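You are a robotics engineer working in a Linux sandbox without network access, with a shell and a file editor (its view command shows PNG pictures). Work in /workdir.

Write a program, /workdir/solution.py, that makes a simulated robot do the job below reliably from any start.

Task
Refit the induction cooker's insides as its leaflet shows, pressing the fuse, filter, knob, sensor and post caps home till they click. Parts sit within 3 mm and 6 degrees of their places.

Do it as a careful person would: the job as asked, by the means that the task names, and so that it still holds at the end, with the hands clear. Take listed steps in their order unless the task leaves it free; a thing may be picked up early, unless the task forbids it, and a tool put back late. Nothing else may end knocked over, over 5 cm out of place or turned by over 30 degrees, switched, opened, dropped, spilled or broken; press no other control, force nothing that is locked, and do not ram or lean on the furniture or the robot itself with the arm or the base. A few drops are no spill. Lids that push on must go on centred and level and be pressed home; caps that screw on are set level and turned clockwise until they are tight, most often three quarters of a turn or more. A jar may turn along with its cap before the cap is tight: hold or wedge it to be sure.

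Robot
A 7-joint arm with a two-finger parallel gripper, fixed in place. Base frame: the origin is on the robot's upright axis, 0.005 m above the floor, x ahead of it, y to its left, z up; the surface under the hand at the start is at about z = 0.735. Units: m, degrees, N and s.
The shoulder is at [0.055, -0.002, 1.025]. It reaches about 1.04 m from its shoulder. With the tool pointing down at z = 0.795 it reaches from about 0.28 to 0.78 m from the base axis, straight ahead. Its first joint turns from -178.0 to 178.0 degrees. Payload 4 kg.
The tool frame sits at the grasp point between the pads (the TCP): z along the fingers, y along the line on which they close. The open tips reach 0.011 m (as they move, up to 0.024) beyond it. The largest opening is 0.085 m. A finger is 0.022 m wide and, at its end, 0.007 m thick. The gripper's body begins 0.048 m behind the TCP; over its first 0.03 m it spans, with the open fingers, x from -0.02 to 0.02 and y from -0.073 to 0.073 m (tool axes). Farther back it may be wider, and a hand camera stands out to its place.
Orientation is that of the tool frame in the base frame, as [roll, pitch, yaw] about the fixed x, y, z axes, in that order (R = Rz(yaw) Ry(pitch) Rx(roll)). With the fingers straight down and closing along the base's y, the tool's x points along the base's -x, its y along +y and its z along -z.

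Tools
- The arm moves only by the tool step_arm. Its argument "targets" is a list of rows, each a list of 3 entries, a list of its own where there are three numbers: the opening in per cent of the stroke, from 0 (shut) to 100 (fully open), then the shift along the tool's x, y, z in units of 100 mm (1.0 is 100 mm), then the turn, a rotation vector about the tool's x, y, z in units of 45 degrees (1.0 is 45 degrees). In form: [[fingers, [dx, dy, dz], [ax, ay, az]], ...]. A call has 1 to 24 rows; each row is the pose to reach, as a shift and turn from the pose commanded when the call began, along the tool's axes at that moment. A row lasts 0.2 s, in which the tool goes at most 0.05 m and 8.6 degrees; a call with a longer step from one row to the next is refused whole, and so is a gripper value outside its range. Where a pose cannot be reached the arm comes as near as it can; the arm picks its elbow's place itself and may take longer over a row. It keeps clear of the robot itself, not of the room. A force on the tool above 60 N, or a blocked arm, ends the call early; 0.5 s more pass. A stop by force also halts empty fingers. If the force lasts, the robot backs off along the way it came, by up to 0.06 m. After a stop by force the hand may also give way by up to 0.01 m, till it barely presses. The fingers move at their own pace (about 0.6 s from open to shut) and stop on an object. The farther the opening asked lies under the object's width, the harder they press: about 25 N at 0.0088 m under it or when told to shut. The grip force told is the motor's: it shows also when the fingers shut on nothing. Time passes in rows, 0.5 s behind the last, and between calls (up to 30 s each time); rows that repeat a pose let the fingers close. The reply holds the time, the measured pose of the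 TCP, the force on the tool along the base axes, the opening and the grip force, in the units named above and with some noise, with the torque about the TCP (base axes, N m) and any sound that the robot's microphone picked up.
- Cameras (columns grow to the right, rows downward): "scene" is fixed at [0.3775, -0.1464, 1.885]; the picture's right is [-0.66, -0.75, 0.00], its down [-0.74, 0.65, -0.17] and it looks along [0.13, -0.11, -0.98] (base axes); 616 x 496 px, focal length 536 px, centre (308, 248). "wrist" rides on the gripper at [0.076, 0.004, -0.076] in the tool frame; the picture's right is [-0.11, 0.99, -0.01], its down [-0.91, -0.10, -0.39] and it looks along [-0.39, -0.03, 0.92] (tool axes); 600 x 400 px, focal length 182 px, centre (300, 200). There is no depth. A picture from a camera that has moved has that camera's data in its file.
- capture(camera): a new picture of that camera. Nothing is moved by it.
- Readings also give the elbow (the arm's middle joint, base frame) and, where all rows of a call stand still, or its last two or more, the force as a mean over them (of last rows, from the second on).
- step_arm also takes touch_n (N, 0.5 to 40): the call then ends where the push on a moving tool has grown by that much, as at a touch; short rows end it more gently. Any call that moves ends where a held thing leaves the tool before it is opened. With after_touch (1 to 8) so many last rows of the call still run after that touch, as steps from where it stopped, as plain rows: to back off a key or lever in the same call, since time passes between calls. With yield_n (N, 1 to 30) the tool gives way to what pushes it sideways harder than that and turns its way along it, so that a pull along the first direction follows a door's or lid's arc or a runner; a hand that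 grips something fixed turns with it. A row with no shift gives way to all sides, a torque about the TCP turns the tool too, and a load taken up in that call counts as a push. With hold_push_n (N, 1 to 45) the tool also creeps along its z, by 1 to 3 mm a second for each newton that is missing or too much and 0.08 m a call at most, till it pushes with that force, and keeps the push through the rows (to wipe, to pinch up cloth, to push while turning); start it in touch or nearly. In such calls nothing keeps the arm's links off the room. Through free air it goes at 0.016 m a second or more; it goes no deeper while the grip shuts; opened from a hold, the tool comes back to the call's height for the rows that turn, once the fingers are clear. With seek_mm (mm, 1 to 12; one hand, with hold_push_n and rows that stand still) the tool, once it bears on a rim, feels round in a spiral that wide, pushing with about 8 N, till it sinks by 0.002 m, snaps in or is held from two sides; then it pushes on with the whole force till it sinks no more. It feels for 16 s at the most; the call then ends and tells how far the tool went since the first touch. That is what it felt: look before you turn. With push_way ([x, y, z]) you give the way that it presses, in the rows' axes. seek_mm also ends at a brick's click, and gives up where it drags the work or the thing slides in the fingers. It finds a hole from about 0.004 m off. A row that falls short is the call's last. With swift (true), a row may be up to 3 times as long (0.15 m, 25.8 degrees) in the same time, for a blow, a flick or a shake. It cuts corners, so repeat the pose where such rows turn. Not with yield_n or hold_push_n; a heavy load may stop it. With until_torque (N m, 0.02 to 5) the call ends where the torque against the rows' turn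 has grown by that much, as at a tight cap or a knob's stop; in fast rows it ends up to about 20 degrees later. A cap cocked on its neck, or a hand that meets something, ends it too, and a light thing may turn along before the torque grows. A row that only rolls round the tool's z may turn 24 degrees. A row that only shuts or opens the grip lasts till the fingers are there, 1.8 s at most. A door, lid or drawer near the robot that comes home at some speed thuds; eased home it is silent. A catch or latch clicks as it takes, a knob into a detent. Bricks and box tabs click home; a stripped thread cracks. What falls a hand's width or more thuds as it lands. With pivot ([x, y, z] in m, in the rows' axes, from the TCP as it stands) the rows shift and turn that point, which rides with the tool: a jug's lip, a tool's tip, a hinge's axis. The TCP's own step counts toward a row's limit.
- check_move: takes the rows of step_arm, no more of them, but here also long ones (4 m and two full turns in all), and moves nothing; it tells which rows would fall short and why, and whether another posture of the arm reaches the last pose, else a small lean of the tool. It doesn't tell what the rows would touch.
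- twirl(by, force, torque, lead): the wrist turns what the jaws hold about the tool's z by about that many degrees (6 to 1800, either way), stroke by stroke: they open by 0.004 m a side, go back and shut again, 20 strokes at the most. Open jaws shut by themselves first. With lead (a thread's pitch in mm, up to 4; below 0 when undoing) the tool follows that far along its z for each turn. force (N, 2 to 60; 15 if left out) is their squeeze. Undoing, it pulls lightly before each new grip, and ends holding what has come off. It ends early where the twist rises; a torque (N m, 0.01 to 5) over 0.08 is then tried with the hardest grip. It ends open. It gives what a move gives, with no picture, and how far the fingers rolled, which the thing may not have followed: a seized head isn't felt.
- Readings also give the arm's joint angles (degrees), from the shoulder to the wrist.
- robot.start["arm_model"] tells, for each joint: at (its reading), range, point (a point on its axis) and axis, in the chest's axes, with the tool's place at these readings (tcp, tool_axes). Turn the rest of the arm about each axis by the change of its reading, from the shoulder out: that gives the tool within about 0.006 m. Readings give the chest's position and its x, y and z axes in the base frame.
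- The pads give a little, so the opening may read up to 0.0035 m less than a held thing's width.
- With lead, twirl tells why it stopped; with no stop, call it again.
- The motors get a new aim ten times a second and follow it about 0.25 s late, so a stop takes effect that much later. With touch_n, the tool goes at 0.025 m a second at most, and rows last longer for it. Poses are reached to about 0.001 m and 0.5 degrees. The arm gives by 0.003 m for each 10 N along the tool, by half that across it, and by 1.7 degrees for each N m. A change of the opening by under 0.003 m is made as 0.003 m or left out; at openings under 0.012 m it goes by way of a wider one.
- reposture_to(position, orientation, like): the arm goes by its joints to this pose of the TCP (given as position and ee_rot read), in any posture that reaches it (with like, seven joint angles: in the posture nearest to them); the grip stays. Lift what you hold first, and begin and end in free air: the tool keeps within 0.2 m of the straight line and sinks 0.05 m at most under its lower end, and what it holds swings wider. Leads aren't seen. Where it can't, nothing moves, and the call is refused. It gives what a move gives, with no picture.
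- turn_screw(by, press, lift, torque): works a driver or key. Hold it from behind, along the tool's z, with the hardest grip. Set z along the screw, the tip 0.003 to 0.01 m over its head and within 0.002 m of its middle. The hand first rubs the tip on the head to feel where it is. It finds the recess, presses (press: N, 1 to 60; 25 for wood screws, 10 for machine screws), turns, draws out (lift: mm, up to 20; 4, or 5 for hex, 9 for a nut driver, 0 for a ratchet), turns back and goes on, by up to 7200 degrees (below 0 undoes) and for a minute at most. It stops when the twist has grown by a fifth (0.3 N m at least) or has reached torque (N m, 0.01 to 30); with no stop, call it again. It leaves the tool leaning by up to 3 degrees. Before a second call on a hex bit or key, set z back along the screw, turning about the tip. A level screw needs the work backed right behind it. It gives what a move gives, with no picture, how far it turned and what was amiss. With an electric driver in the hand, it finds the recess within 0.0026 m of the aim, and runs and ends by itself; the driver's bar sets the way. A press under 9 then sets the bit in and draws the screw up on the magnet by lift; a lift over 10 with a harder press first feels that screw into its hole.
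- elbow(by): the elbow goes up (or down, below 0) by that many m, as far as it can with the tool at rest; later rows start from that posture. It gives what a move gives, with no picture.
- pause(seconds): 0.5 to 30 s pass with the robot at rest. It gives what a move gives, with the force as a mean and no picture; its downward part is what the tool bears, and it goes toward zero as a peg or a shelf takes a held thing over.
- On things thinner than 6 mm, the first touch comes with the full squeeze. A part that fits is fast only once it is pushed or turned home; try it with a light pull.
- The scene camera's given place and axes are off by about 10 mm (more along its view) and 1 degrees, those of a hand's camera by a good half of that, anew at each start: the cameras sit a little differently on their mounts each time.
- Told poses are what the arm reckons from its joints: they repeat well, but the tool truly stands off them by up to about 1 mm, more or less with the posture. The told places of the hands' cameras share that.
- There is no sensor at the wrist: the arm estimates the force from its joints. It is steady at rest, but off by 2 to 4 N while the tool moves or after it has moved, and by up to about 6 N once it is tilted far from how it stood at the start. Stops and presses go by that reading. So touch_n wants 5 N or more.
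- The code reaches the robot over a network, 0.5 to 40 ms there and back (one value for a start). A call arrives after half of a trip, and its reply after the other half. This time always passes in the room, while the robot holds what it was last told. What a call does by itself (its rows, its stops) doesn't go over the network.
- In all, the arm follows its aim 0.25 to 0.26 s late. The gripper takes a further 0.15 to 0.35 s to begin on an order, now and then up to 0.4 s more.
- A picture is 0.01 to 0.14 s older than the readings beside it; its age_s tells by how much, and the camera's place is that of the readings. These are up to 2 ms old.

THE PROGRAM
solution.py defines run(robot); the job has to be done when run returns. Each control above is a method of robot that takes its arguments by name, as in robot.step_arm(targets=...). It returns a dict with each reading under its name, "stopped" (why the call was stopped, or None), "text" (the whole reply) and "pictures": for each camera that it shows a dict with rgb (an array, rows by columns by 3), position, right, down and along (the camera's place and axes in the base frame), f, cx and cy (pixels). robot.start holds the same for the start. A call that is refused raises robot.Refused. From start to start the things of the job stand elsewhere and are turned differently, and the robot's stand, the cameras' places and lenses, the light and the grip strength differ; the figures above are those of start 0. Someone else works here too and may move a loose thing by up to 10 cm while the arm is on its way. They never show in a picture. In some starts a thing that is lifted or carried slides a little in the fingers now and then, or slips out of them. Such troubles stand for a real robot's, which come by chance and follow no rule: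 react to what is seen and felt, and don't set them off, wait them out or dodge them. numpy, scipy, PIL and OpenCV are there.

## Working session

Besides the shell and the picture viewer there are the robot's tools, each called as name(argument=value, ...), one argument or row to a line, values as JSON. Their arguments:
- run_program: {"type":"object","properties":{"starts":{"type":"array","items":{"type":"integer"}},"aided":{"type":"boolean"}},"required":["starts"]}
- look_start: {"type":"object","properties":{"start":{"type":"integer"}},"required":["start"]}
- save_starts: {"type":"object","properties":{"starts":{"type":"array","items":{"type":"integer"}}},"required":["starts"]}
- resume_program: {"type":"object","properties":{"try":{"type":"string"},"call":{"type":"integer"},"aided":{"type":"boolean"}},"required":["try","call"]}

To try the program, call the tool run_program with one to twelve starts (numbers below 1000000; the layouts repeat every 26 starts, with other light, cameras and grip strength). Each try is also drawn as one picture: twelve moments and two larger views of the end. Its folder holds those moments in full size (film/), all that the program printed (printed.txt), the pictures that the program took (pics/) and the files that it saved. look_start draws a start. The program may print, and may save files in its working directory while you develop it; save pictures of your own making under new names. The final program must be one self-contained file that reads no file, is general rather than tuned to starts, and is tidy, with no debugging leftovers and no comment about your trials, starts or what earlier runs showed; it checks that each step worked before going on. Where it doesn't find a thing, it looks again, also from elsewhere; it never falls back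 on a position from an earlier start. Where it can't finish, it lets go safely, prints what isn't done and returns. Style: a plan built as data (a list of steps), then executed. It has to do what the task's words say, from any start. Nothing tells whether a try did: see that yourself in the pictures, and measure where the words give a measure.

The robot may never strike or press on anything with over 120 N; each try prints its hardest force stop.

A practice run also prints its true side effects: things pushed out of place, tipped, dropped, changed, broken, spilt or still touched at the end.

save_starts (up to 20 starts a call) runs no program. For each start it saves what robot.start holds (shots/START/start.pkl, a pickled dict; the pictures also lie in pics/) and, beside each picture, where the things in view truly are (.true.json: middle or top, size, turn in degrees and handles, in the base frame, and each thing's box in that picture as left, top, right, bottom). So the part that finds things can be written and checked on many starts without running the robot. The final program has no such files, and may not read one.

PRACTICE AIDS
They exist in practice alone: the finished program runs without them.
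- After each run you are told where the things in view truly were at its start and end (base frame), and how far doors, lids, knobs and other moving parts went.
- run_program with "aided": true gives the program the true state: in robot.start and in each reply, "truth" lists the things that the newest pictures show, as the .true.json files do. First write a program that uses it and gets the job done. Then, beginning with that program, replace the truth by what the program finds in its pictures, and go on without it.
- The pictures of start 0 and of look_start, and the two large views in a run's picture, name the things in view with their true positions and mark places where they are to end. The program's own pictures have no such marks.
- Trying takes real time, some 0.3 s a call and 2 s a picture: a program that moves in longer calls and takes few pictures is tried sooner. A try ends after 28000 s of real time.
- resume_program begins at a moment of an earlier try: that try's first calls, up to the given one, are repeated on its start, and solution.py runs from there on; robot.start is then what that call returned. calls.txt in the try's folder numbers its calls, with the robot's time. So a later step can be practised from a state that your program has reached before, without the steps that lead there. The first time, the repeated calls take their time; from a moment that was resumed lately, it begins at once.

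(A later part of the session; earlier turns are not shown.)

View /workdir/v/m0.png

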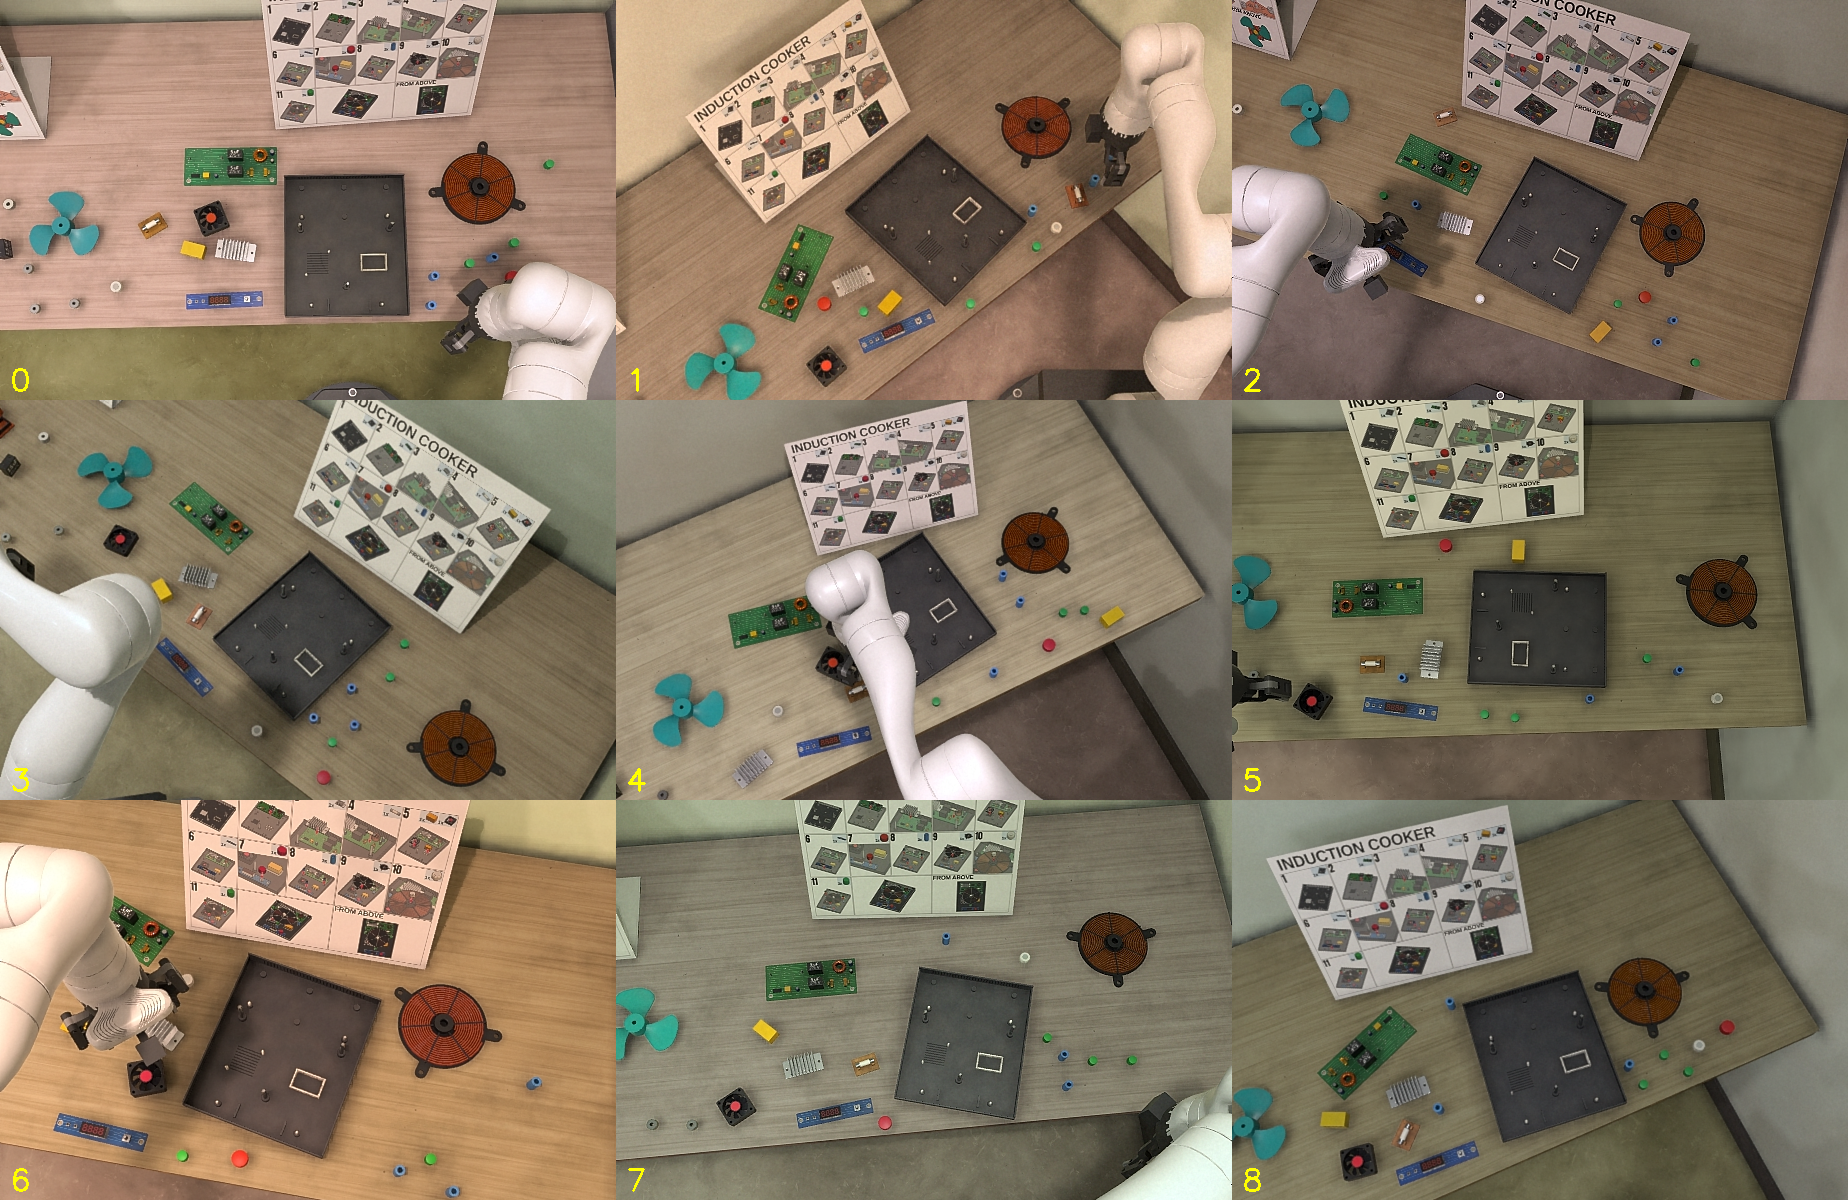

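View /workdir/v/m1.png

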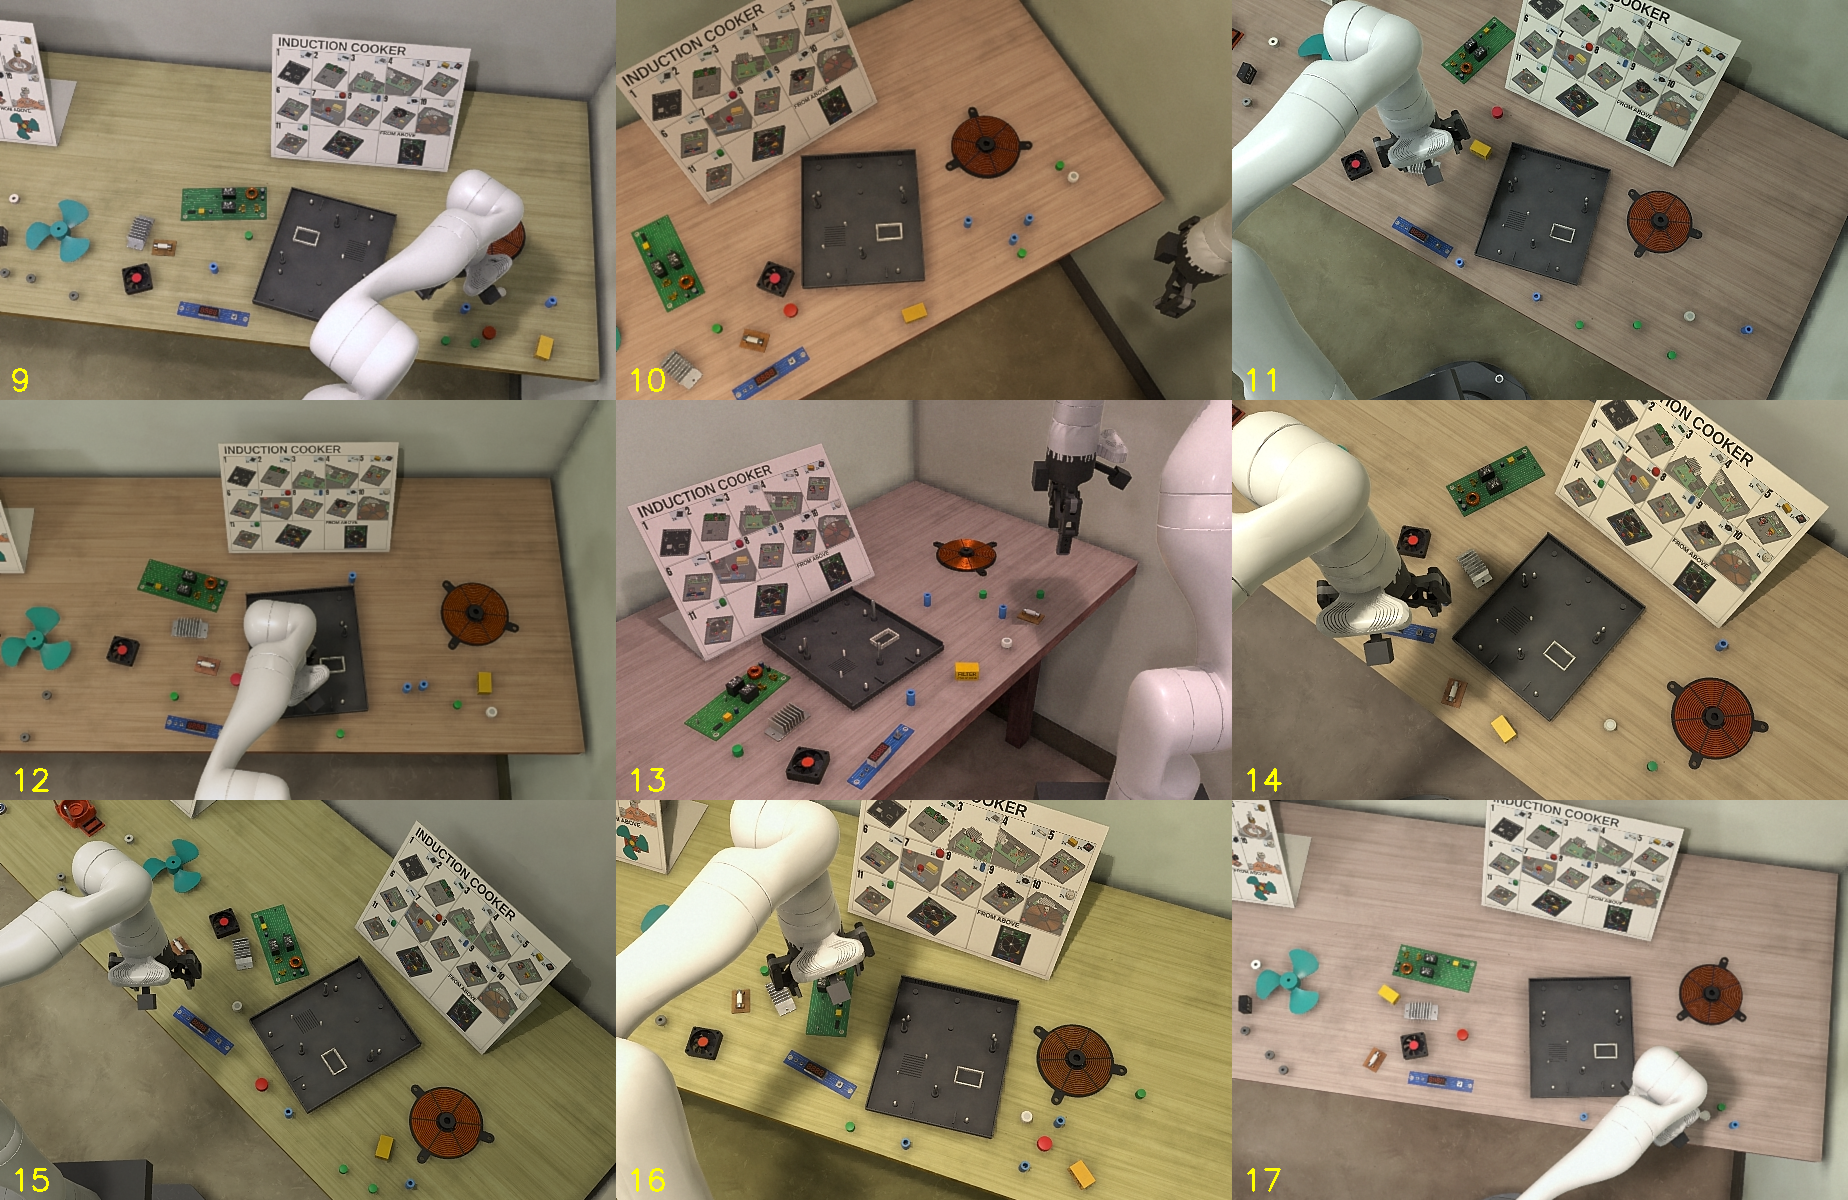

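View /workdir/v/m2.png

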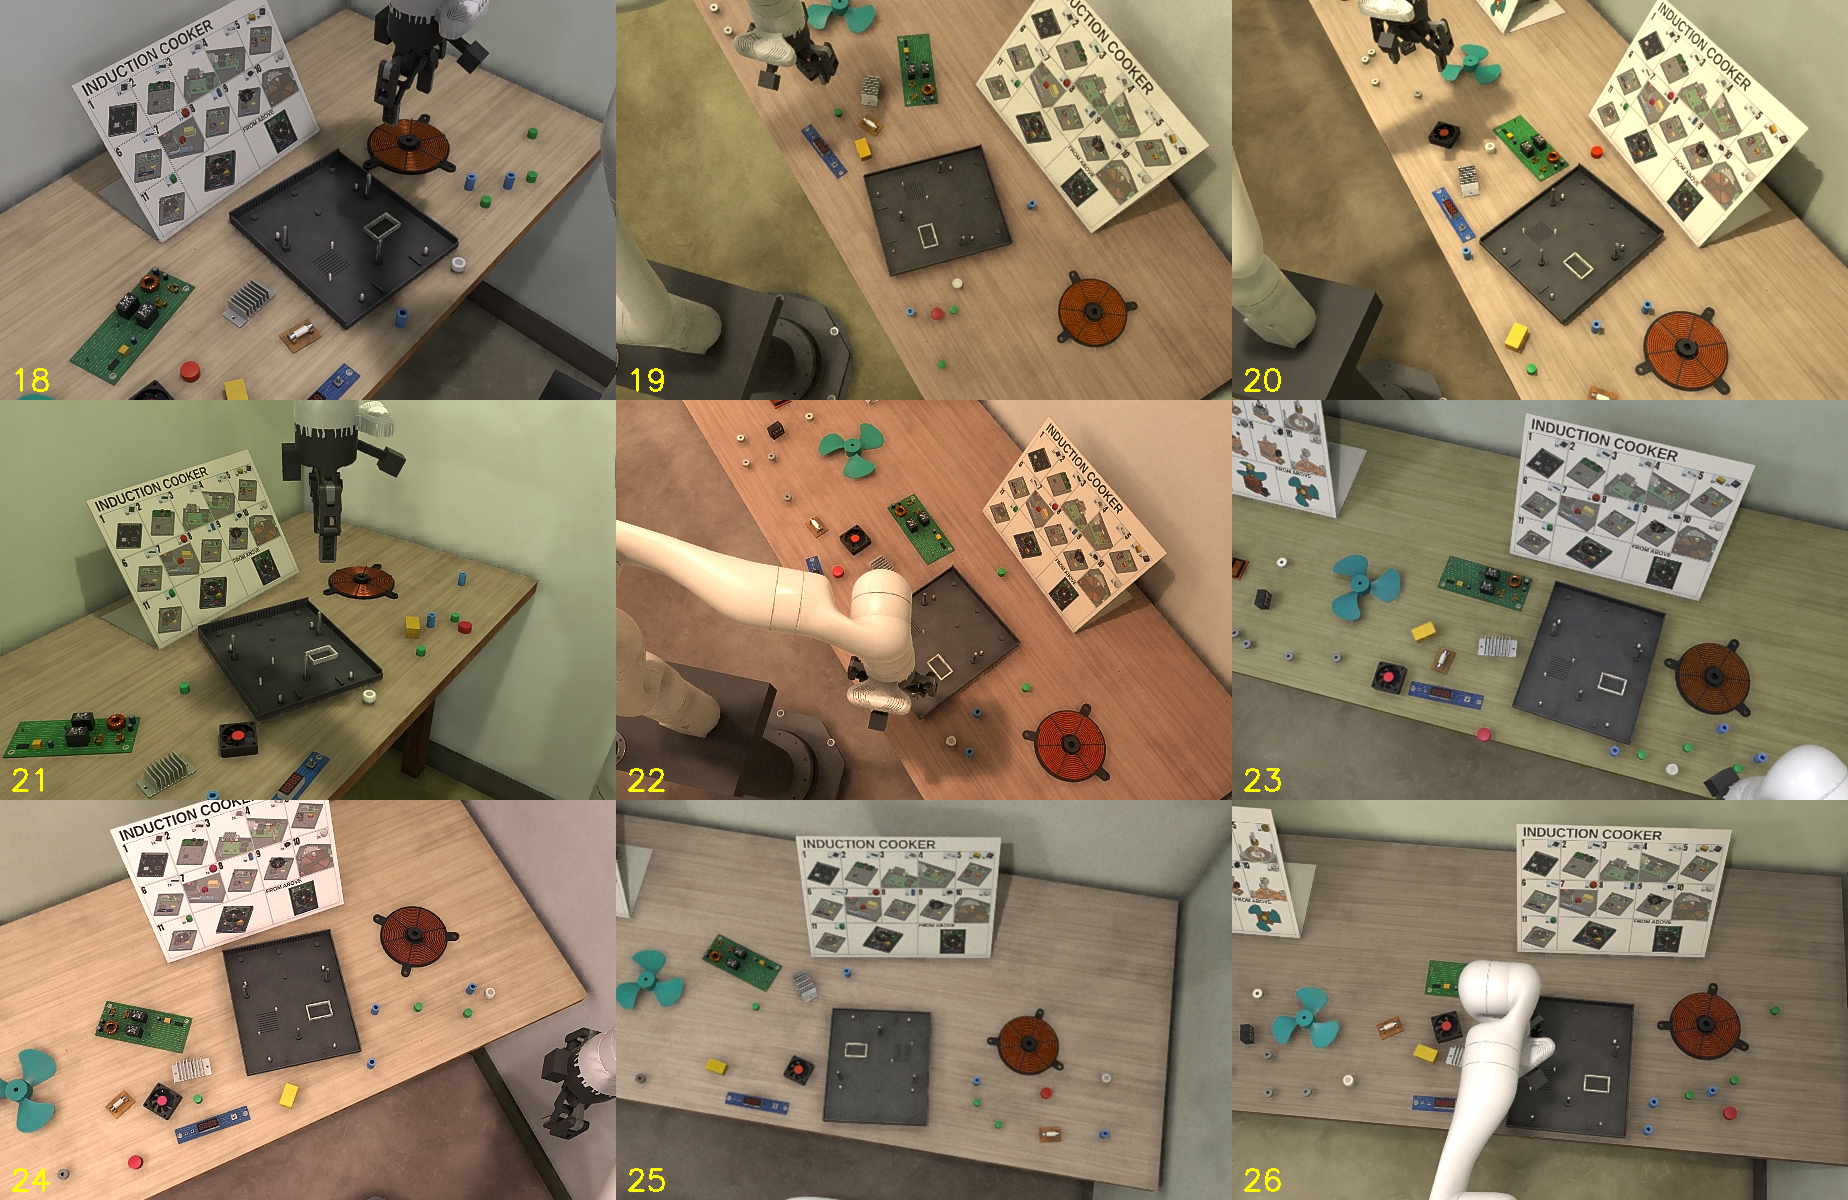

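```bash
cd /workdir; cat > dev/tab.py <<'E'
import pickle,cv2,numpy as np,json,collections
from scipy.spatial.transform import Rotation as Ro
np.set_printoptions(precision=4,suppress=True,linewidth=200)
D=collections.defaultdict(list)
for i in range(26):
    t=json.load(open(f'shots/{i}/pics/000_scene.true.json'))['things']
    sc=(t[0]['size'][0]+t[0]['size'][1])/0.52
    z=t[0]['foot_top_z'][0]
    for o in t:
        D[o['name']].append(list(np.array(o['size'])/sc*1000)+[o['tilt'],np.hypot(*o['centre'][:2]),np.degrees(np.arctan2(o['centre'][1],o['centre'][0])),(o['foot_top_z'][0]-z)*1000/sc,sc])
        ex=set(o)-{'name','centre','size','yaw','tilt','foot_top_z','box'}
        if ex: print(ex)
for k,v in D.items():
    v=np.array(v);print(k,len(v));print('  mean',v.mean(0));print('  min ',v.min(0));print('  max ',v.max(0))
for i in range(32):
    s=pickle.load(open(f'shots/{i}/start.pkl','rb'))
    R=Ro.from_euler('xyz',s['ee_rot'],degrees=True).as_matrix();w=s['pictures']['wrist']
    print(i,R.T@(w['position']-s['position']),R.T@w['right'],R.T@w['along'],w['f'],s['chest position'],s['joint angles'])
E
python3 dev/tab.py
```

```text
cooker chassis 26
  mean [240.0013 279.9987  60.0384   0.       0.6177 -42.8474   0.       1.0154]
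  min  [239.5612 279.6032  59.5636   0.       0.5143 -54.9279   0.       0.9327]
  max  [240.3968 280.4388  60.4651   0.       0.725  -13.0364   0.       1.0827]
power board 26
  mean [189.9212  79.9632  27.6498   0.       0.7901 -19.6713   0.0403   1.0154]
  min  [189.4497  79.5294  27.2093   0.       0.6597 -32.516    0.       0.9327]
  max  [190.6994  80.4762  28.08     0.       0.9423  18.0494   1.0484   1.0827]
heat sink 26
  mean [ 77.9567  36.0601  25.002    0.       0.6532 -17.6318  -0.0388   1.0154]
  min  [ 77.5273  35.5218  24.5747   0.       0.5188 -33.1243  -1.0078   0.9327]
  max  [78.5098 36.4536 25.4902  0.      0.7659  6.527   0.9524  1.0827]
cooling fan 26
  mean [56.0192 56.0192 17.9188  0.      0.6393 -9.3948  0.077   1.0154]
  min  [ 55.534   55.534   17.4953   0.       0.4744 -29.5616   0.       0.9327]
  max  [56.4413 56.4413 18.4673  0.      0.7742 28.1599  1.0484  1.0827]
display board 26
  mean [149.9259  29.9637  19.0499   0.       0.5005 -14.8549   0.0403   1.0154]
  min  [149.3818  29.4737  18.5714   0.       0.4124 -30.3987   0.       0.9327]
  max  [150.499   30.4762  19.4652   0.       0.6421  19.4015   1.0484   1.0827]
induction coil 26
  mean [195.7142 175.9481  17.9188   0.       0.7752 -66.4275  -0.0388   1.0154]
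  min  [195.     175.4472  17.4953   0.       0.7058 -77.9052  -1.0078   0.9327]
  max  [196.2791 176.4471  18.4673   0.       0.9029 -36.7017   0.       1.0827]
blue sleeve 78
  mean [ 15.9473  15.1528  27.9571   0.       0.5958 -60.5463  -0.0754   1.0154]
  min  [ 15.5514  14.6774  27.4797   0.       0.3897 -92.1401  -1.0078   0.9327]
  max  [16.5079 15.7278 28.5066  0.      0.8177  8.9945  0.      1.0827]
ceramic fuse 26
  mean [ 37.9928   9.5479   9.5479   0.       0.6331 -24.2745   8.1388   1.0154]
  min  [ 37.4953   9.1765   9.1765   0.       0.436  -84.4574   7.0543   0.9327]
  max  [38.48   10.0971 10.0971  0.      0.8976 14.5966  8.7477  1.0827]
mains filter 26
  mean [ 44.0177  25.989   24.0151   0.       0.6062 -40.172   -0.0754   1.0154]
  min  [ 43.4909  25.5273  23.5876   0.       0.428  -95.7278  -1.0078   0.9327]
  max  [44.4272 26.5098 24.4706  0.      0.8093 27.4112  0.      1.0827]
red dial knob 26
  mean [ 25.989   25.989   14.9603   0.       0.5899 -40.5347   0.077    1.0154]
  min  [ 25.5273  25.5273  14.5309   0.       0.3925 -84.395    0.       0.9327]
  max  [26.5098 26.5098 15.4762  0.      0.8213 17.2415  1.0484  1.0827]
heat sensor 26
  mean [ 22.0412  22.0412  17.9188   0.       0.602  -56.4517  -0.0754   1.0154]
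  min  [ 21.4433  21.4433  17.4953   0.       0.4058 -88.0908  -1.0078   0.9327]
  max  [22.4314 22.4314 18.4673  0.      0.815   6.1072  0.      1.0827]
green post cap 78
  mean [ 16.8945  16.8945  14.9603   0.       0.593  -60.0695  -0.0754   1.0154]
  min  [ 16.5079  16.5079  14.5309   0.       0.3954 -91.0828  -1.0078   0.9327]
  max  [17.3655 17.3655 15.4762  0.      0.8529 16.4659  0.      1.0827]
0 [ 0.0764  0.0033 -0.076 ] [-0.1083  0.994  -0.0113] [-0.3908 -0.0322  0.9199] 181.6 [0.0001, 0.0001, 1.025] [-64.2, 16.5, 2.0, 96.5, -0.6, 67.0, -113.6]
1 [ 0.0834  0.0001 -0.0773] [ 0.0539  0.998  -0.0338] [-0.3604  0.0511  0.9314] 157.0 [-0.0, 0.0001, 1.0247] [-87.2, 20.0, 0.2, 80.9, -0.1, 79.1, -92.6]
2 [ 0.0787 -0.0023 -0.0751] [0.0143 0.9997 0.0226] [-0.4592 -0.0135  0.8882] 186.5 [-0.0, 0.0002, 1.0248] [-4.8, 28.2, 36.3, 78.9, -16.6, 78.3, -138.8]
3 [ 0.0781 -0.0042 -0.077 ] [-0.0902  0.9955 -0.0316] [-0.4918 -0.0168  0.8706] 163.6 [-0.0001, 0.0002, 1.025] [128.8, -43.0, 79.6, 93.4, 42.4, 94.5, 131.2]
4 [ 0.084  -0.0063 -0.0774] [-0.0309  0.9991  0.0258] [-0.3601 -0.0352  0.9323] 182.6 [-0.0001, 0.0001, 1.0247] [-0.5, 29.6, 40.2, 78.2, -18.9, 78.8, -139.4]
5 [ 0.0845 -0.0056 -0.0777] [0.0701 0.9973 0.019 ] [-0.4362  0.0135  0.8998] 197.4 [-0.0001, -0.0, 1.0248] [19.4, 26.9, -19.8, 73.9, 9.0, 80.4, 141.2]
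6 [ 0.0759 -0.0025 -0.0748] [ 0.0268  0.9989 -0.0377] [-0.4653  0.0459  0.884 ] 194.6 [0.0001, -0.0, 1.0248] [-10.4, 24.4, 29.4, 80.7, -12.0, 78.0, -139.9]
7 [ 0.078  -0.0043 -0.0791] [-0.0169  0.9987 -0.0472] [-0.4242  0.0356  0.9049] 184.2 [0.0001, 0.0001, 1.0249] [-96.3, 16.4, 0.5, 82.3, -0.1, 81.2, -83.2]
8 [ 0.0746  0.0021 -0.0753] [0.0493 0.9962 0.072 ] [-0.4973 -0.0381  0.8668] 187.1 [-0.0, -0.0, 1.0248] [-36.1, 26.6, -59.6, 80.4, 22.8, 85.7, 157.6]
9 [ 0.0842  0.0014 -0.0747] [-0.0018  0.9988 -0.0488] [-0.4288  0.0432  0.9024] 179.4 [-0.0001, 0.0001, 1.0247] [-75.1, 21.9, 1.8, 88.6, -0.7, 69.5, -103.0]
10 [ 0.0807  0.001  -0.0784] [0.0292 0.9959 0.0868] [-0.4834 -0.0619  0.8732] 172.8 [-0.0001, -0.0, 1.0249] [-95.4, 24.3, 0.5, 89.1, -0.2, 66.5, -84.0]
11 [ 0.0759 -0.0026 -0.0744] [0.0306 0.9979 0.056 ] [-0.3918 -0.0395  0.9192] 178.1 [-0.0001, -0.0001, 1.0248] [-10.1, 28.1, 33.6, 78.6, -15.4, 77.9, -136.4]
12 [ 0.0769  0.0038 -0.0775] [-0.0315  0.9993 -0.0229] [-0.5082  0.0037  0.8612] 183.6 [-0.0001, 0.0002, 1.0248] [-43.6, 19.3, 3.6, 96.2, -1.3, 64.5, -132.4]
13 [ 0.0754 -0.0069 -0.077 ] [0.0542 0.9971 0.0532] [-0.4507 -0.0231  0.8925] 196.9 [0.0, 0.0001, 1.0246] [-82.5, 21.7, 1.1, 89.6, -0.5, 68.7, -96.2]
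14 [ 0.0799  0.0012 -0.0789] [-0.0012  1.     -0.002 ] [-0.4796  0.0012  0.8775] 161.2 [0.0, 0.0001, 1.0247] [-0.5, 14.8, 40.8, 86.0, -9.7, 82.7, -138.3]
15 [ 0.0798  0.0009 -0.0796] [0.0377 0.9964 0.0759] [-0.4239 -0.0529  0.9042] 180.1 [0.0001, 0.0, 1.0247] [-11.3, 13.7, 30.5, 82.8, -6.9, 85.3, -138.4]
16 [ 0.0774  0.0004 -0.0748] [0.0188 0.9995 0.0276] [-0.4778 -0.0152  0.8784] 193.1 [-0.0002, 0.0002, 1.0246] [-18.7, 27.2, 27.3, 75.8, -12.4, 80.1, -134.6]
17 [ 0.0828  0.002  -0.079 ] [ 0.1021  0.9947 -0.0115] [-0.3732  0.049   0.9264] 158.9 [0.0, -0.0, 1.0249] [-78.1, 24.2, 1.8, 83.8, -0.8, 72.0, -100.1]
18 [ 0.0861  0.002  -0.0794] [-0.0763  0.9964 -0.0367] [-0.4754 -0.004   0.8798] 197.4 [0.0, 0.0001, 1.0248] [-6.5, 28.4, 34.2, 80.5, -16.0, 75.9, -138.6]
19 [ 0.0808 -0.0037 -0.0769] [ 0.1132  0.9933 -0.0225] [-0.4322  0.0696  0.8991] 162.1 [0.0001, 0.0001, 1.0248] [13.8, 30.0, 44.1, 82.7, -21.1, 75.8, -148.4]
20 [ 0.0784 -0.0044 -0.0775] [-0.0739  0.997   0.019 ] [-0.4645 -0.0513  0.884 ] 159.6 [0.0, 0.0001, 1.0246] [9.3, 29.0, 42.9, 80.0, -19.7, 78.6, -146.2]
21 [ 0.0844 -0.0007 -0.0787] [-0.012   0.9996 -0.0262] [-0.4786  0.0173  0.8779] 181.9 [0.0001, -0.0002, 1.0248] [-35.5, 18.4, 14.1, 80.2, -4.4, 82.0, -130.5]
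22 [ 0.0832  0.004  -0.0755] [-0.0948  0.9947 -0.0415] [-0.4366 -0.004   0.8996] 163.3 [-0.0, 0.0, 1.0248] [-78.5, 20.6, 0.9, 89.0, -0.3, 70.3, -100.6]
23 [ 0.081   0.0033 -0.0755] [-0.0534  0.9986  0.0069] [-0.4275 -0.029   0.9035] 157.3 [-0.0001, 0.0001, 1.0249] [-58.7, 18.5, 25.3, 79.9, -8.0, 83.3, -96.5]
24 [ 0.0763 -0.0002 -0.0761] [-0.0174  0.9996  0.0204] [-0.5049 -0.0264  0.8628] 170.3 [0.0002, 0.0, 1.0248] [-102.7, 10.5, 0.7, 90.0, -0.1, 79.5, -76.6]
25 [ 0.082   0.0014 -0.0788] [-0.0459  0.998   0.0436] [-0.4682 -0.06    0.8816] 172.5 [0.0, -0.0, 1.0248] [-68.8, 19.0, 19.0, 79.5, -6.2, 82.4, -92.3]
26 [ 0.0796  0.0016 -0.0795] [-0.0146  0.9992 -0.0384] [-0.4346  0.0282  0.9002] 162.2 [0.0001, -0.0001, 1.0249] [0.8, 25.2, 41.4, 77.5, -16.5, 83.2, -140.2]
27 [ 0.0826 -0.0004 -0.0756] [0.0589 0.9974 0.0427] [-0.4781 -0.0094  0.8782] 190.2 [0.0002, -0.0001, 1.025] [-13.3, 18.9, 26.1, 84.5, -8.3, 78.5, -140.1]
28 [ 0.0811 -0.0066 -0.0745] [ 0.008   0.9999 -0.0156] [-0.416   0.0175  0.9092] 158.4 [-0.0001, -0.0, 1.0249] [-29.1, 25.9, 17.4, 69.8, -7.5, 85.4, -134.5]
29 [ 0.0865 -0.0029 -0.0794] [0.0699 0.9944 0.079 ] [-0.4428 -0.0401  0.8957] 184.2 [0.0001, -0.0, 1.0248] [24.1, 30.2, 42.9, 81.6, -20.6, 76.2, -160.2]
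30 [ 0.0821 -0.0067 -0.0751] [0.0567 0.9983 0.0028] [-0.4145  0.021   0.9098] 198.4 [-0.0001, -0.0, 1.0249] [-27.9, 34.9, -52.5, 79.8, 27.6, 78.6, 155.2]
31 [ 0.0778 -0.0054 -0.0781] [-0.104   0.9946 -0.0077] [-0.3986 -0.0346  0.9165] 180.9 [-0.0001, 0.0, 1.0249] [-30.8, 25.4, -70.4, 82.6, 23.9, 88.6, 141.7]
```

look_start(
  start=18,
)

```text
time_s: 0.0
position: [0.4942, -0.2258, 1.0051]
ee_rot: [180.0, 0.0, 180.0]
wrist_force: [0.0, 0.0, 0.0]
moment: [0.0, 0.0, 0.0]
gripper_width: 0.0851
finger_force: 0.1
joint angles: [-6.5, 28.4, 34.2, 80.5, -16.0, 75.9, -138.6]
elbow: [0.261, -0.0301, 1.393]
chest position: [0.0, 0.0001, 1.0248]
chest axes: [[1.0, -0.0002, 0.0], [0.0002, 1.0, 0.0], [0.0, 0.0, 1.0]]
pictures: runs/003_start18/pics/000_scene.png, runs/003_start18/pics/000_wrist.png
```

View /workdir/runs/003_start18/pics/000_scene.png

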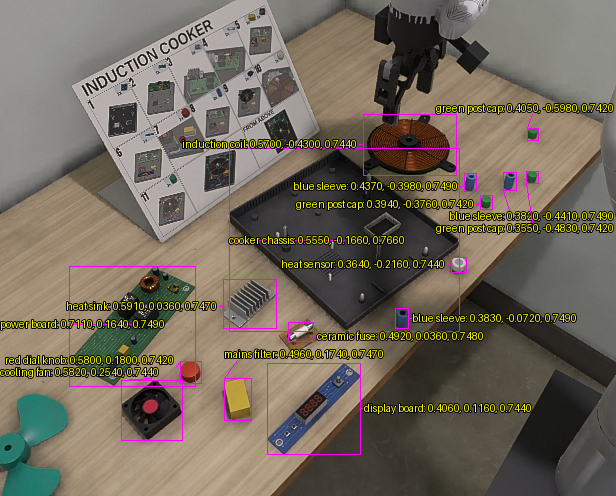

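```bash
cd /workdir; python3 -c "
import json,numpy as np
for i in range(26):
    t=json.load(open(f'shots/{i}/pics/000_scene.true.json'))['things']
    print(i,' '.join('%s:%.2f'%(o['name'].split()[-1][:4],np.hypot(*o['centre'][:2])) for o in t))
"; pip list 2>/dev/null; which gcc g++ cc clang
```

```text
0 chas:0.58 boar:0.82 sink:0.64 fan:0.73 boar:0.56 coil:0.76 slee:0.53 slee:0.47 slee:0.61 fuse:0.79 filt:0.69 knob:0.59 sens:0.73 cap:0.85 cap:0.66 cap:0.58
1 chas:0.59 boar:0.76 sink:0.64 fan:0.62 boar:0.50 coil:0.71 slee:0.50 slee:0.61 slee:0.55 fuse:0.52 filt:0.54 knob:0.67 sens:0.45 cap:0.58 cap:0.41 cap:0.42
2 chas:0.66 boar:0.78 sink:0.65 fan:0.68 boar:0.59 coil:0.80 slee:0.60 slee:0.69 slee:0.65 fuse:0.90 filt:0.53 knob:0.65 sens:0.49 cap:0.60 cap:0.64 cap:0.72
3 chas:0.61 boar:0.77 sink:0.63 fan:0.69 boar:0.44 coil:0.72 slee:0.50 slee:0.55 slee:0.59 fuse:0.55 filt:0.58 knob:0.46 sens:0.41 cap:0.50 cap:0.67 cap:0.74
4 chas:0.65 boar:0.83 sink:0.68 fan:0.66 boar:0.55 coil:0.74 slee:0.60 slee:0.45 slee:0.67 fuse:0.58 filt:0.57 knob:0.49 sens:0.69 cap:0.45 cap:0.57 cap:0.58
5 chas:0.65 boar:0.73 sink:0.57 fan:0.58 boar:0.49 coil:0.90 slee:0.54 slee:0.69 slee:0.54 fuse:0.60 filt:0.81 knob:0.82 sens:0.70 cap:0.45 cap:0.45 cap:0.67
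6 chas:0.58 boar:0.84 sink:0.62 fan:0.54 boar:0.47 coil:0.72 slee:0.48 slee:0.74 slee:0.51 fuse:0.74 filt:0.66 knob:0.39 sens:0.70 cap:0.53 cap:0.40 cap:0.48
7 chas:0.55 boar:0.73 sink:0.56 fan:0.56 boar:0.45 coil:0.85 slee:0.58 slee:0.78 slee:0.53 fuse:0.52 filt:0.66 knob:0.40 sens:0.76 cap:0.61 cap:0.65 cap:0.61
8 chas:0.62 boar:0.84 sink:0.71 fan:0.69 boar:0.57 coil:0.71 slee:0.81 slee:0.55 slee:0.64 fuse:0.65 filt:0.79 knob:0.65 sens:0.60 cap:0.57 cap:0.51 cap:0.54
9 chas:0.54 boar:0.71 sink:0.73 fan:0.63 boar:0.47 coil:0.73 slee:0.68 slee:0.56 slee:0.54 fuse:0.66 filt:0.60 knob:0.53 sens:0.62 cap:0.61 cap:0.49 cap:0.45
10 chas:0.72 boar:0.92 sink:0.77 fan:0.73 boar:0.61 coil:0.81 slee:0.63 slee:0.62 slee:0.58 fuse:0.68 filt:0.50 knob:0.66 sens:0.72 cap:0.75 cap:0.55 cap:0.75
11 chas:0.59 boar:0.94 sink:0.64 fan:0.66 boar:0.48 coil:0.71 slee:0.42 slee:0.42 slee:0.72 fuse:0.73 filt:0.68 knob:0.78 sens:0.63 cap:0.56 cap:0.43 cap:0.53
12 chas:0.61 boar:0.82 sink:0.70 fan:0.72 boar:0.47 coil:0.82 slee:0.81 slee:0.59 slee:0.61 fuse:0.61 filt:0.70 knob:0.56 sens:0.65 cap:0.62 cap:0.44 cap:0.56
13 chas:0.65 boar:0.72 sink:0.61 fan:0.53 boar:0.44 coil:0.83 slee:0.46 slee:0.58 slee:0.68 fuse:0.56 filt:0.45 knob:0.55 sens:0.48 cap:0.63 cap:0.65 cap:0.66
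14 chas:0.63 boar:0.86 sink:0.67 fan:0.70 boar:0.52 coil:0.72 slee:0.56 slee:0.82 slee:0.59 fuse:0.44 filt:0.43 knob:0.63 sens:0.57 cap:0.50 cap:0.60 cap:0.59
15 chas:0.69 boar:0.79 sink:0.72 fan:0.77 boar:0.51 coil:0.79 slee:0.68 slee:0.50 slee:0.67 fuse:0.68 filt:0.65 knob:0.49 sens:0.59 cap:0.61 cap:0.56 cap:0.67
16 chas:0.58 boar:0.66 sink:0.65 fan:0.58 boar:0.49 coil:0.71 slee:0.51 slee:0.61 slee:0.40 fuse:0.65 filt:0.58 knob:0.56 sens:0.57 cap:0.77 cap:0.71 cap:0.40
17 chas:0.62 boar:0.78 sink:0.68 fan:0.61 boar:0.51 coil:0.85 slee:0.53 slee:0.65 slee:0.45 fuse:0.62 filt:0.74 knob:0.61 sens:0.62 cap:0.68 cap:0.66 cap:0.56
18 chas:0.58 boar:0.73 sink:0.59 fan:0.64 boar:0.42 coil:0.71 slee:0.58 slee:0.59 slee:0.39 fuse:0.49 filt:0.53 knob:0.61 sens:0.42 cap:0.72 cap:0.54 cap:0.60
19 chas:0.59 boar:0.79 sink:0.69 fan:0.69 boar:0.51 coil:0.82 slee:0.77 slee:0.45 slee:0.60 fuse:0.62 filt:0.56 knob:0.51 sens:0.56 cap:0.60 cap:0.54 cap:0.51
20 chas:0.61 boar:0.69 sink:0.52 fan:0.59 boar:0.43 coil:0.77 slee:0.60 slee:0.70 slee:0.40 fuse:0.61 filt:0.45 knob:0.79 sens:0.62 cap:0.66 cap:0.48 cap:0.58
21 chas:0.67 boar:0.83 sink:0.65 fan:0.58 boar:0.46 coil:0.83 slee:0.79 slee:0.56 slee:0.62 fuse:0.60 filt:0.61 knob:0.59 sens:0.47 cap:0.63 cap:0.74 cap:0.54
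22 chas:0.59 boar:0.73 sink:0.58 fan:0.60 boar:0.46 coil:0.83 slee:0.61 slee:0.65 slee:0.63 fuse:0.59 filt:0.66 knob:0.51 sens:0.57 cap:0.75 cap:0.76 cap:0.81
23 chas:0.71 boar:0.89 sink:0.73 fan:0.72 boar:0.64 coil:0.79 slee:0.68 slee:0.53 slee:0.68 fuse:0.72 filt:0.79 knob:0.54 sens:0.55 cap:0.55 cap:0.64 cap:0.61
24 chas:0.67 boar:0.81 sink:0.66 fan:0.66 boar:0.55 coil:0.77 slee:0.49 slee:0.61 slee:0.66 fuse:0.73 filt:0.49 knob:0.63 sens:0.66 cap:0.61 cap:0.61 cap:0.61
25 chas:0.51 boar:0.75 sink:0.68 fan:0.47 boar:0.41 coil:0.75 slee:0.74 slee:0.71 slee:0.59 fuse:0.64 filt:0.51 knob:0.69 sens:0.82 cap:0.64 cap:0.56 cap:0.56which: no gcc in (/usr/local/sbin:/usr/local/bin:/usr/sbin:/usr/bin:/sbin:/bin)
which: no g++ in (/usr/local/sbin:/usr/local/bin:/usr/sbin:/usr/bin:/sbin:/bin)
which: no cc in (/usr/local/sbin:/usr/local/bin:/usr/sbin:/usr/bin:/sbin:/bin)
which: no clang in (/usr/local/sbin:/usr/local/bin:/usr/sbin:/usr/bin:/sbin:/bin)
```

```bash
cd /workdir; cat > solution.py <<'E'
import numpy as np, pickle, time, os, sys
from scipy.spatial.transform import Rotation as Ro
def pose(r): return np.array(r['position']), Ro.from_euler('xyz',r['ee_rot'],degrees=True).as_matrix()
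def down(yaw,pitch=0):
    # tool x points along heading yaw
    c,s=np.cos(np.radians(yaw)),np.sin(np.radians(yaw))
    R=np.array([[c,s,0],[s,-c,0],[0,0,-1.]])
    return R@Ro.from_euler('y',pitch,degrees=True).as_matrix()
class A:
    def __init__(s,robot): s.r=robot; s.last=robot.start; s.g=100; s.p,s.R=pose(s.last); s.log=[]
    def go(s,p,R,**k):
        d=s.R.T@(np.array(p)-s.p); rv=Ro.from_matrix(s.R.T@R).as_rotvec(degrees=True)
        n=max(1,int(np.ceil(max(np.linalg.norm(d)/0.045,np.linalg.norm(rv)/8))))
        m=min(n,24)
        rows=[[s.g,list(d*i/n/0.1),list(rv*i/n/45)] for i in range(1,m+1)]
        t=time.time()
        s.last=s.r.step_arm(targets=rows,**k)
        s.p=s.p+s.R@d*m/n; s.R=s.R@Ro.from_rotvec(rv*m/n,degrees=True).as_matrix()
        pp,RR=pose(s.last)
        print('go',n,round(time.time()-t,2),np.round((pp-s.p)*1000,1),np.round(Ro.from_matrix(s.R.T@RR).as_rotvec(degrees=True),2),s.last['joint angles'],s.last['stopped'],s.last['wrist_force'],list(s.last['pictures']),s.last['time_s'])
        if m<n: s.go(p,R,**k)
    def cap(s,c='wrist'):
        t=time.time();r=s.r.capture(camera=c); print('cap',time.time()-t); s.log.append(dict(r)); return r
def run(robot):
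    print(dir(robot)); print(sys.version, os.cpu_count())
    print(robot.start['truth'])
    a=A(robot)
    a.go([0.45,-0.33,0.98],down(139))
    print(a.last['text']); print({k:v for k,v in a.last.items() if k not in('pictures','text','truth')})
    r=a.cap(); print(r['text'], r.keys())
    a.go([0.56,-0.48,0.92],down(139,-15)); a.cap()
    a.go([0.62,-0.54,0.92],down(139,-30)); a.cap()
    a.go([0.69,-0.50,0.93],down(139,-35)); a.cap()
    a.go([0.59,-0.62,0.93],down(139,-35)); a.cap()
    a.go([0.57,-0.58,0.83],down(139,-35)); a.cap()
    a.go([0.476,-0.34,0.9],down(139,0)); a.cap()
    a.go([0.50,-0.36,0.83],down(139,0)); a.cap()
    a.cap('scene')
    print(robot.check_move(targets=[[100,[-5,0,0],[0,0,0]]]))
    pickle.dump(a.log,open('log.pkl','wb'))
E
```

```text
(no output)
```

run_program(
  starts=[0],
  aided=true,
)

```text
start 0: the program ran to its end; ended at 13 s after 18 calls; force stops 0; side effects: none; picture: runs/004_start0/film.png
truly, at the start (base frame, m): cooker chassis middle [0.476, -0.34, 0.768], turned -131.0 degrees; power board middle [0.776, -0.272, 0.75], turned -131.0 degrees; heat sink middle [0.624, -0.158, 0.749], turned 41.0 degrees; cooling fan middle [0.71, -0.165, 0.745], turned 71.0 degrees; display board middle [0.559, -0.072, 0.746], turned -129.0 degrees; induction coil middle [0.387, -0.653, 0.745], turned 39.0 degrees; blue sleeve middle [0.304, -0.433, 0.75], turned 13.0 degrees; blue sleeve middle [0.264, -0.387, 0.75], turned -106.0 degrees; blue sleeve middle [0.251, -0.553, 0.75], turned 167.0 degrees; ceramic fuse middle [0.786, -0.06, 0.749], turned -100.0 degrees; mains filter middle [0.682, -0.093, 0.748], turned 33.0 degrees; red dial knob middle [0.191, -0.557, 0.743], turned -71.0 degrees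; heat sensor middle [0.729, 0.078, 0.745], turned 133.0 degrees; green post cap middle [0.314, -0.793, 0.743], turned -67.0 degrees; green post cap middle [0.242, -0.612, 0.743], turned 168.0 degrees; green post cap middle [0.273, -0.511, 0.743], turned 155.0 degrees
truly, at the end (base frame, m): cooker chassis middle [0.476, -0.34, 0.768], turned -131.0 degrees; power board middle [0.776, -0.272, 0.75], turned -131.0 degrees; heat sink middle [0.624, -0.158, 0.749], turned 41.0 degrees; cooling fan middle [0.71, -0.165, 0.745], turned 71.0 degrees; display board middle [0.559, -0.072, 0.746], turned -129.0 degrees; induction coil middle [0.387, -0.653, 0.745], turned 39.0 degrees; blue sleeve middle [0.304, -0.433, 0.75], turned 13.0 degrees; blue sleeve middle [0.264, -0.387, 0.75], turned -106.0 degrees; blue sleeve middle [0.251, -0.553, 0.75], turned 167.0 degrees; ceramic fuse middle [0.786, -0.06, 0.749], turned -100.0 degrees; mains filter middle [0.682, -0.093, 0.748], turned 33.0 degrees; red dial knob middle [0.191, -0.557, 0.743], turned -71.0 degrees; heat sensor middle [0.729, 0.078, 0.745], turned 133.0 degrees; green post cap middle [0.314, -0.793, 0.743], turned -67.0 degrees; green post cap middle [0.242, -0.612, 0.743], turned 168.0 degrees; green post cap middle [0.273, -0.511, 0.743], turned 155.0 degrees
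 short': 'row 1 (row 1: joint 7 at its end (1 is at the shoulder); short by 0.346 m and 0.0 degrees; no clear posture reaches the last pose from here)', 'truth': [{'name': 'cooker chassis', 'centre': [0.476, -0.34, 0.768], 'size': [0.258, 0.301, 0.065], 'yaw': -131.0, 'tilt': 0, 'foot_top_z': [0.735, 0.8]}, {'name': 'power board', 'centre': [0.776, -0.272, 0.75], 'size': [0.204, 0.086, 0.03], 'yaw': -131.0, 'tilt': 0, 'foot_top_z': [0.735, 0.765]}, {'name': 'heat sink', 'centre': [0.624, -0.158, 0.749], 'size': [0.084, 0.039, 0.027], 'yaw': 41.0, 'tilt': 0, 'foot_top_z': [0.735, 0.762]}, {'name': 'cooling fan', 'centre': [0.71, -0.165, 0.745], 'size': [0.06, 0.06, 0.019], 'yaw': 71.0, 'tilt': 0, 'foot_top_z': [0.735, 0.755]}, {'name': 'display board', 'centre': [0.559, -0.072, 0.746], 'size': [0.161, 0.032, 0.02], 'yaw': -129.0, 'tilt': 0, 'foot_top_z': [0.735, 0.756]}, {'name': 'induction coil', 'centre': [0.387, -0.653, 0.745], 'size': [0.211, 0.189, 0.019], 'yaw': 39.0, 'tilt': 0, 'foot_top_z': [0.735, 0.755]}, {'name': 'blue sleeve', 'centre': [0.304, -0.433, 0.75], 'size': [0.017, 0.016, 0.03], 'yaw': 13.0, 'tilt': 0, 'foot_top_z': [0.735, 0.765]}, {'name': 'blue sleeve', 'centre': [0.264, -0.387, 0.75], 'size': [0.017, 0.016, 0.03], 'yaw': -106.0, 'tilt': 0, 'foot_top_z': [0.735, 0.765]}, {'name': 'blue sleeve', 'centre': [0.251, -0.553, 0.75], 'size': [0.017, 0.016, 0.03], 'yaw': 167.0, 'tilt': 0, 'foot_top_z': [0.735, 0.765]}, {'name': 'ceramic fuse', 'centre': [0.786, -0.06, 0.749], 'size': [0.041, 0.01, 0.01], 'yaw': -100.0, 'tilt': 0, 'foot_top_z': [0.744, 0.754]}, {'name': 'mains filter', 'centre': [0.682, -0.093, 0.748], 'size': [0.047, 0.028, 0.026], 'yaw': 33.0, 'tilt': 0, 'foot_top_z': [0.735, 0.761]}, {'name': 'red dial knob', 'centre': [0.191, -0.557, 0.743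], 'size': [0.028, 0.028, 0.016], 'yaw': -71.0, 'tilt': 0, 'foot_top_z': [0.735, 0.751]}, {'name': 'heat sensor', 'centre': [0.729, 0.078, 0.745], 'size': [0.024, 0.024, 0.019], 'yaw': 133.0, 'tilt': 0, 'foot_top_z': [0.735, 0.755]}, {'name': 'green post cap', 'centre': [0.314, -0.793, 0.743], 'size': [0.018, 0.018, 0.016], 'yaw': -67.0, 'tilt': 0, 'foot_top_z': [0.735, 0.751]}, {'name': 'green post cap', 'centre': [0.242, -0.612, 0.743], 'size': [0.018, 0.018, 0.016], 'yaw': 168.0, 'tilt': 0, 'foot_top_z': [0.735, 0.751]}, {'name': 'green post cap', 'centre': [0.273, -0.511, 0.743], 'size': [0.018, 0.018, 0.016], 'yaw': 155.0, 'tilt': 0, 'foot_top_z': [0.735, 0.751]}], 'pictures': {}}
```

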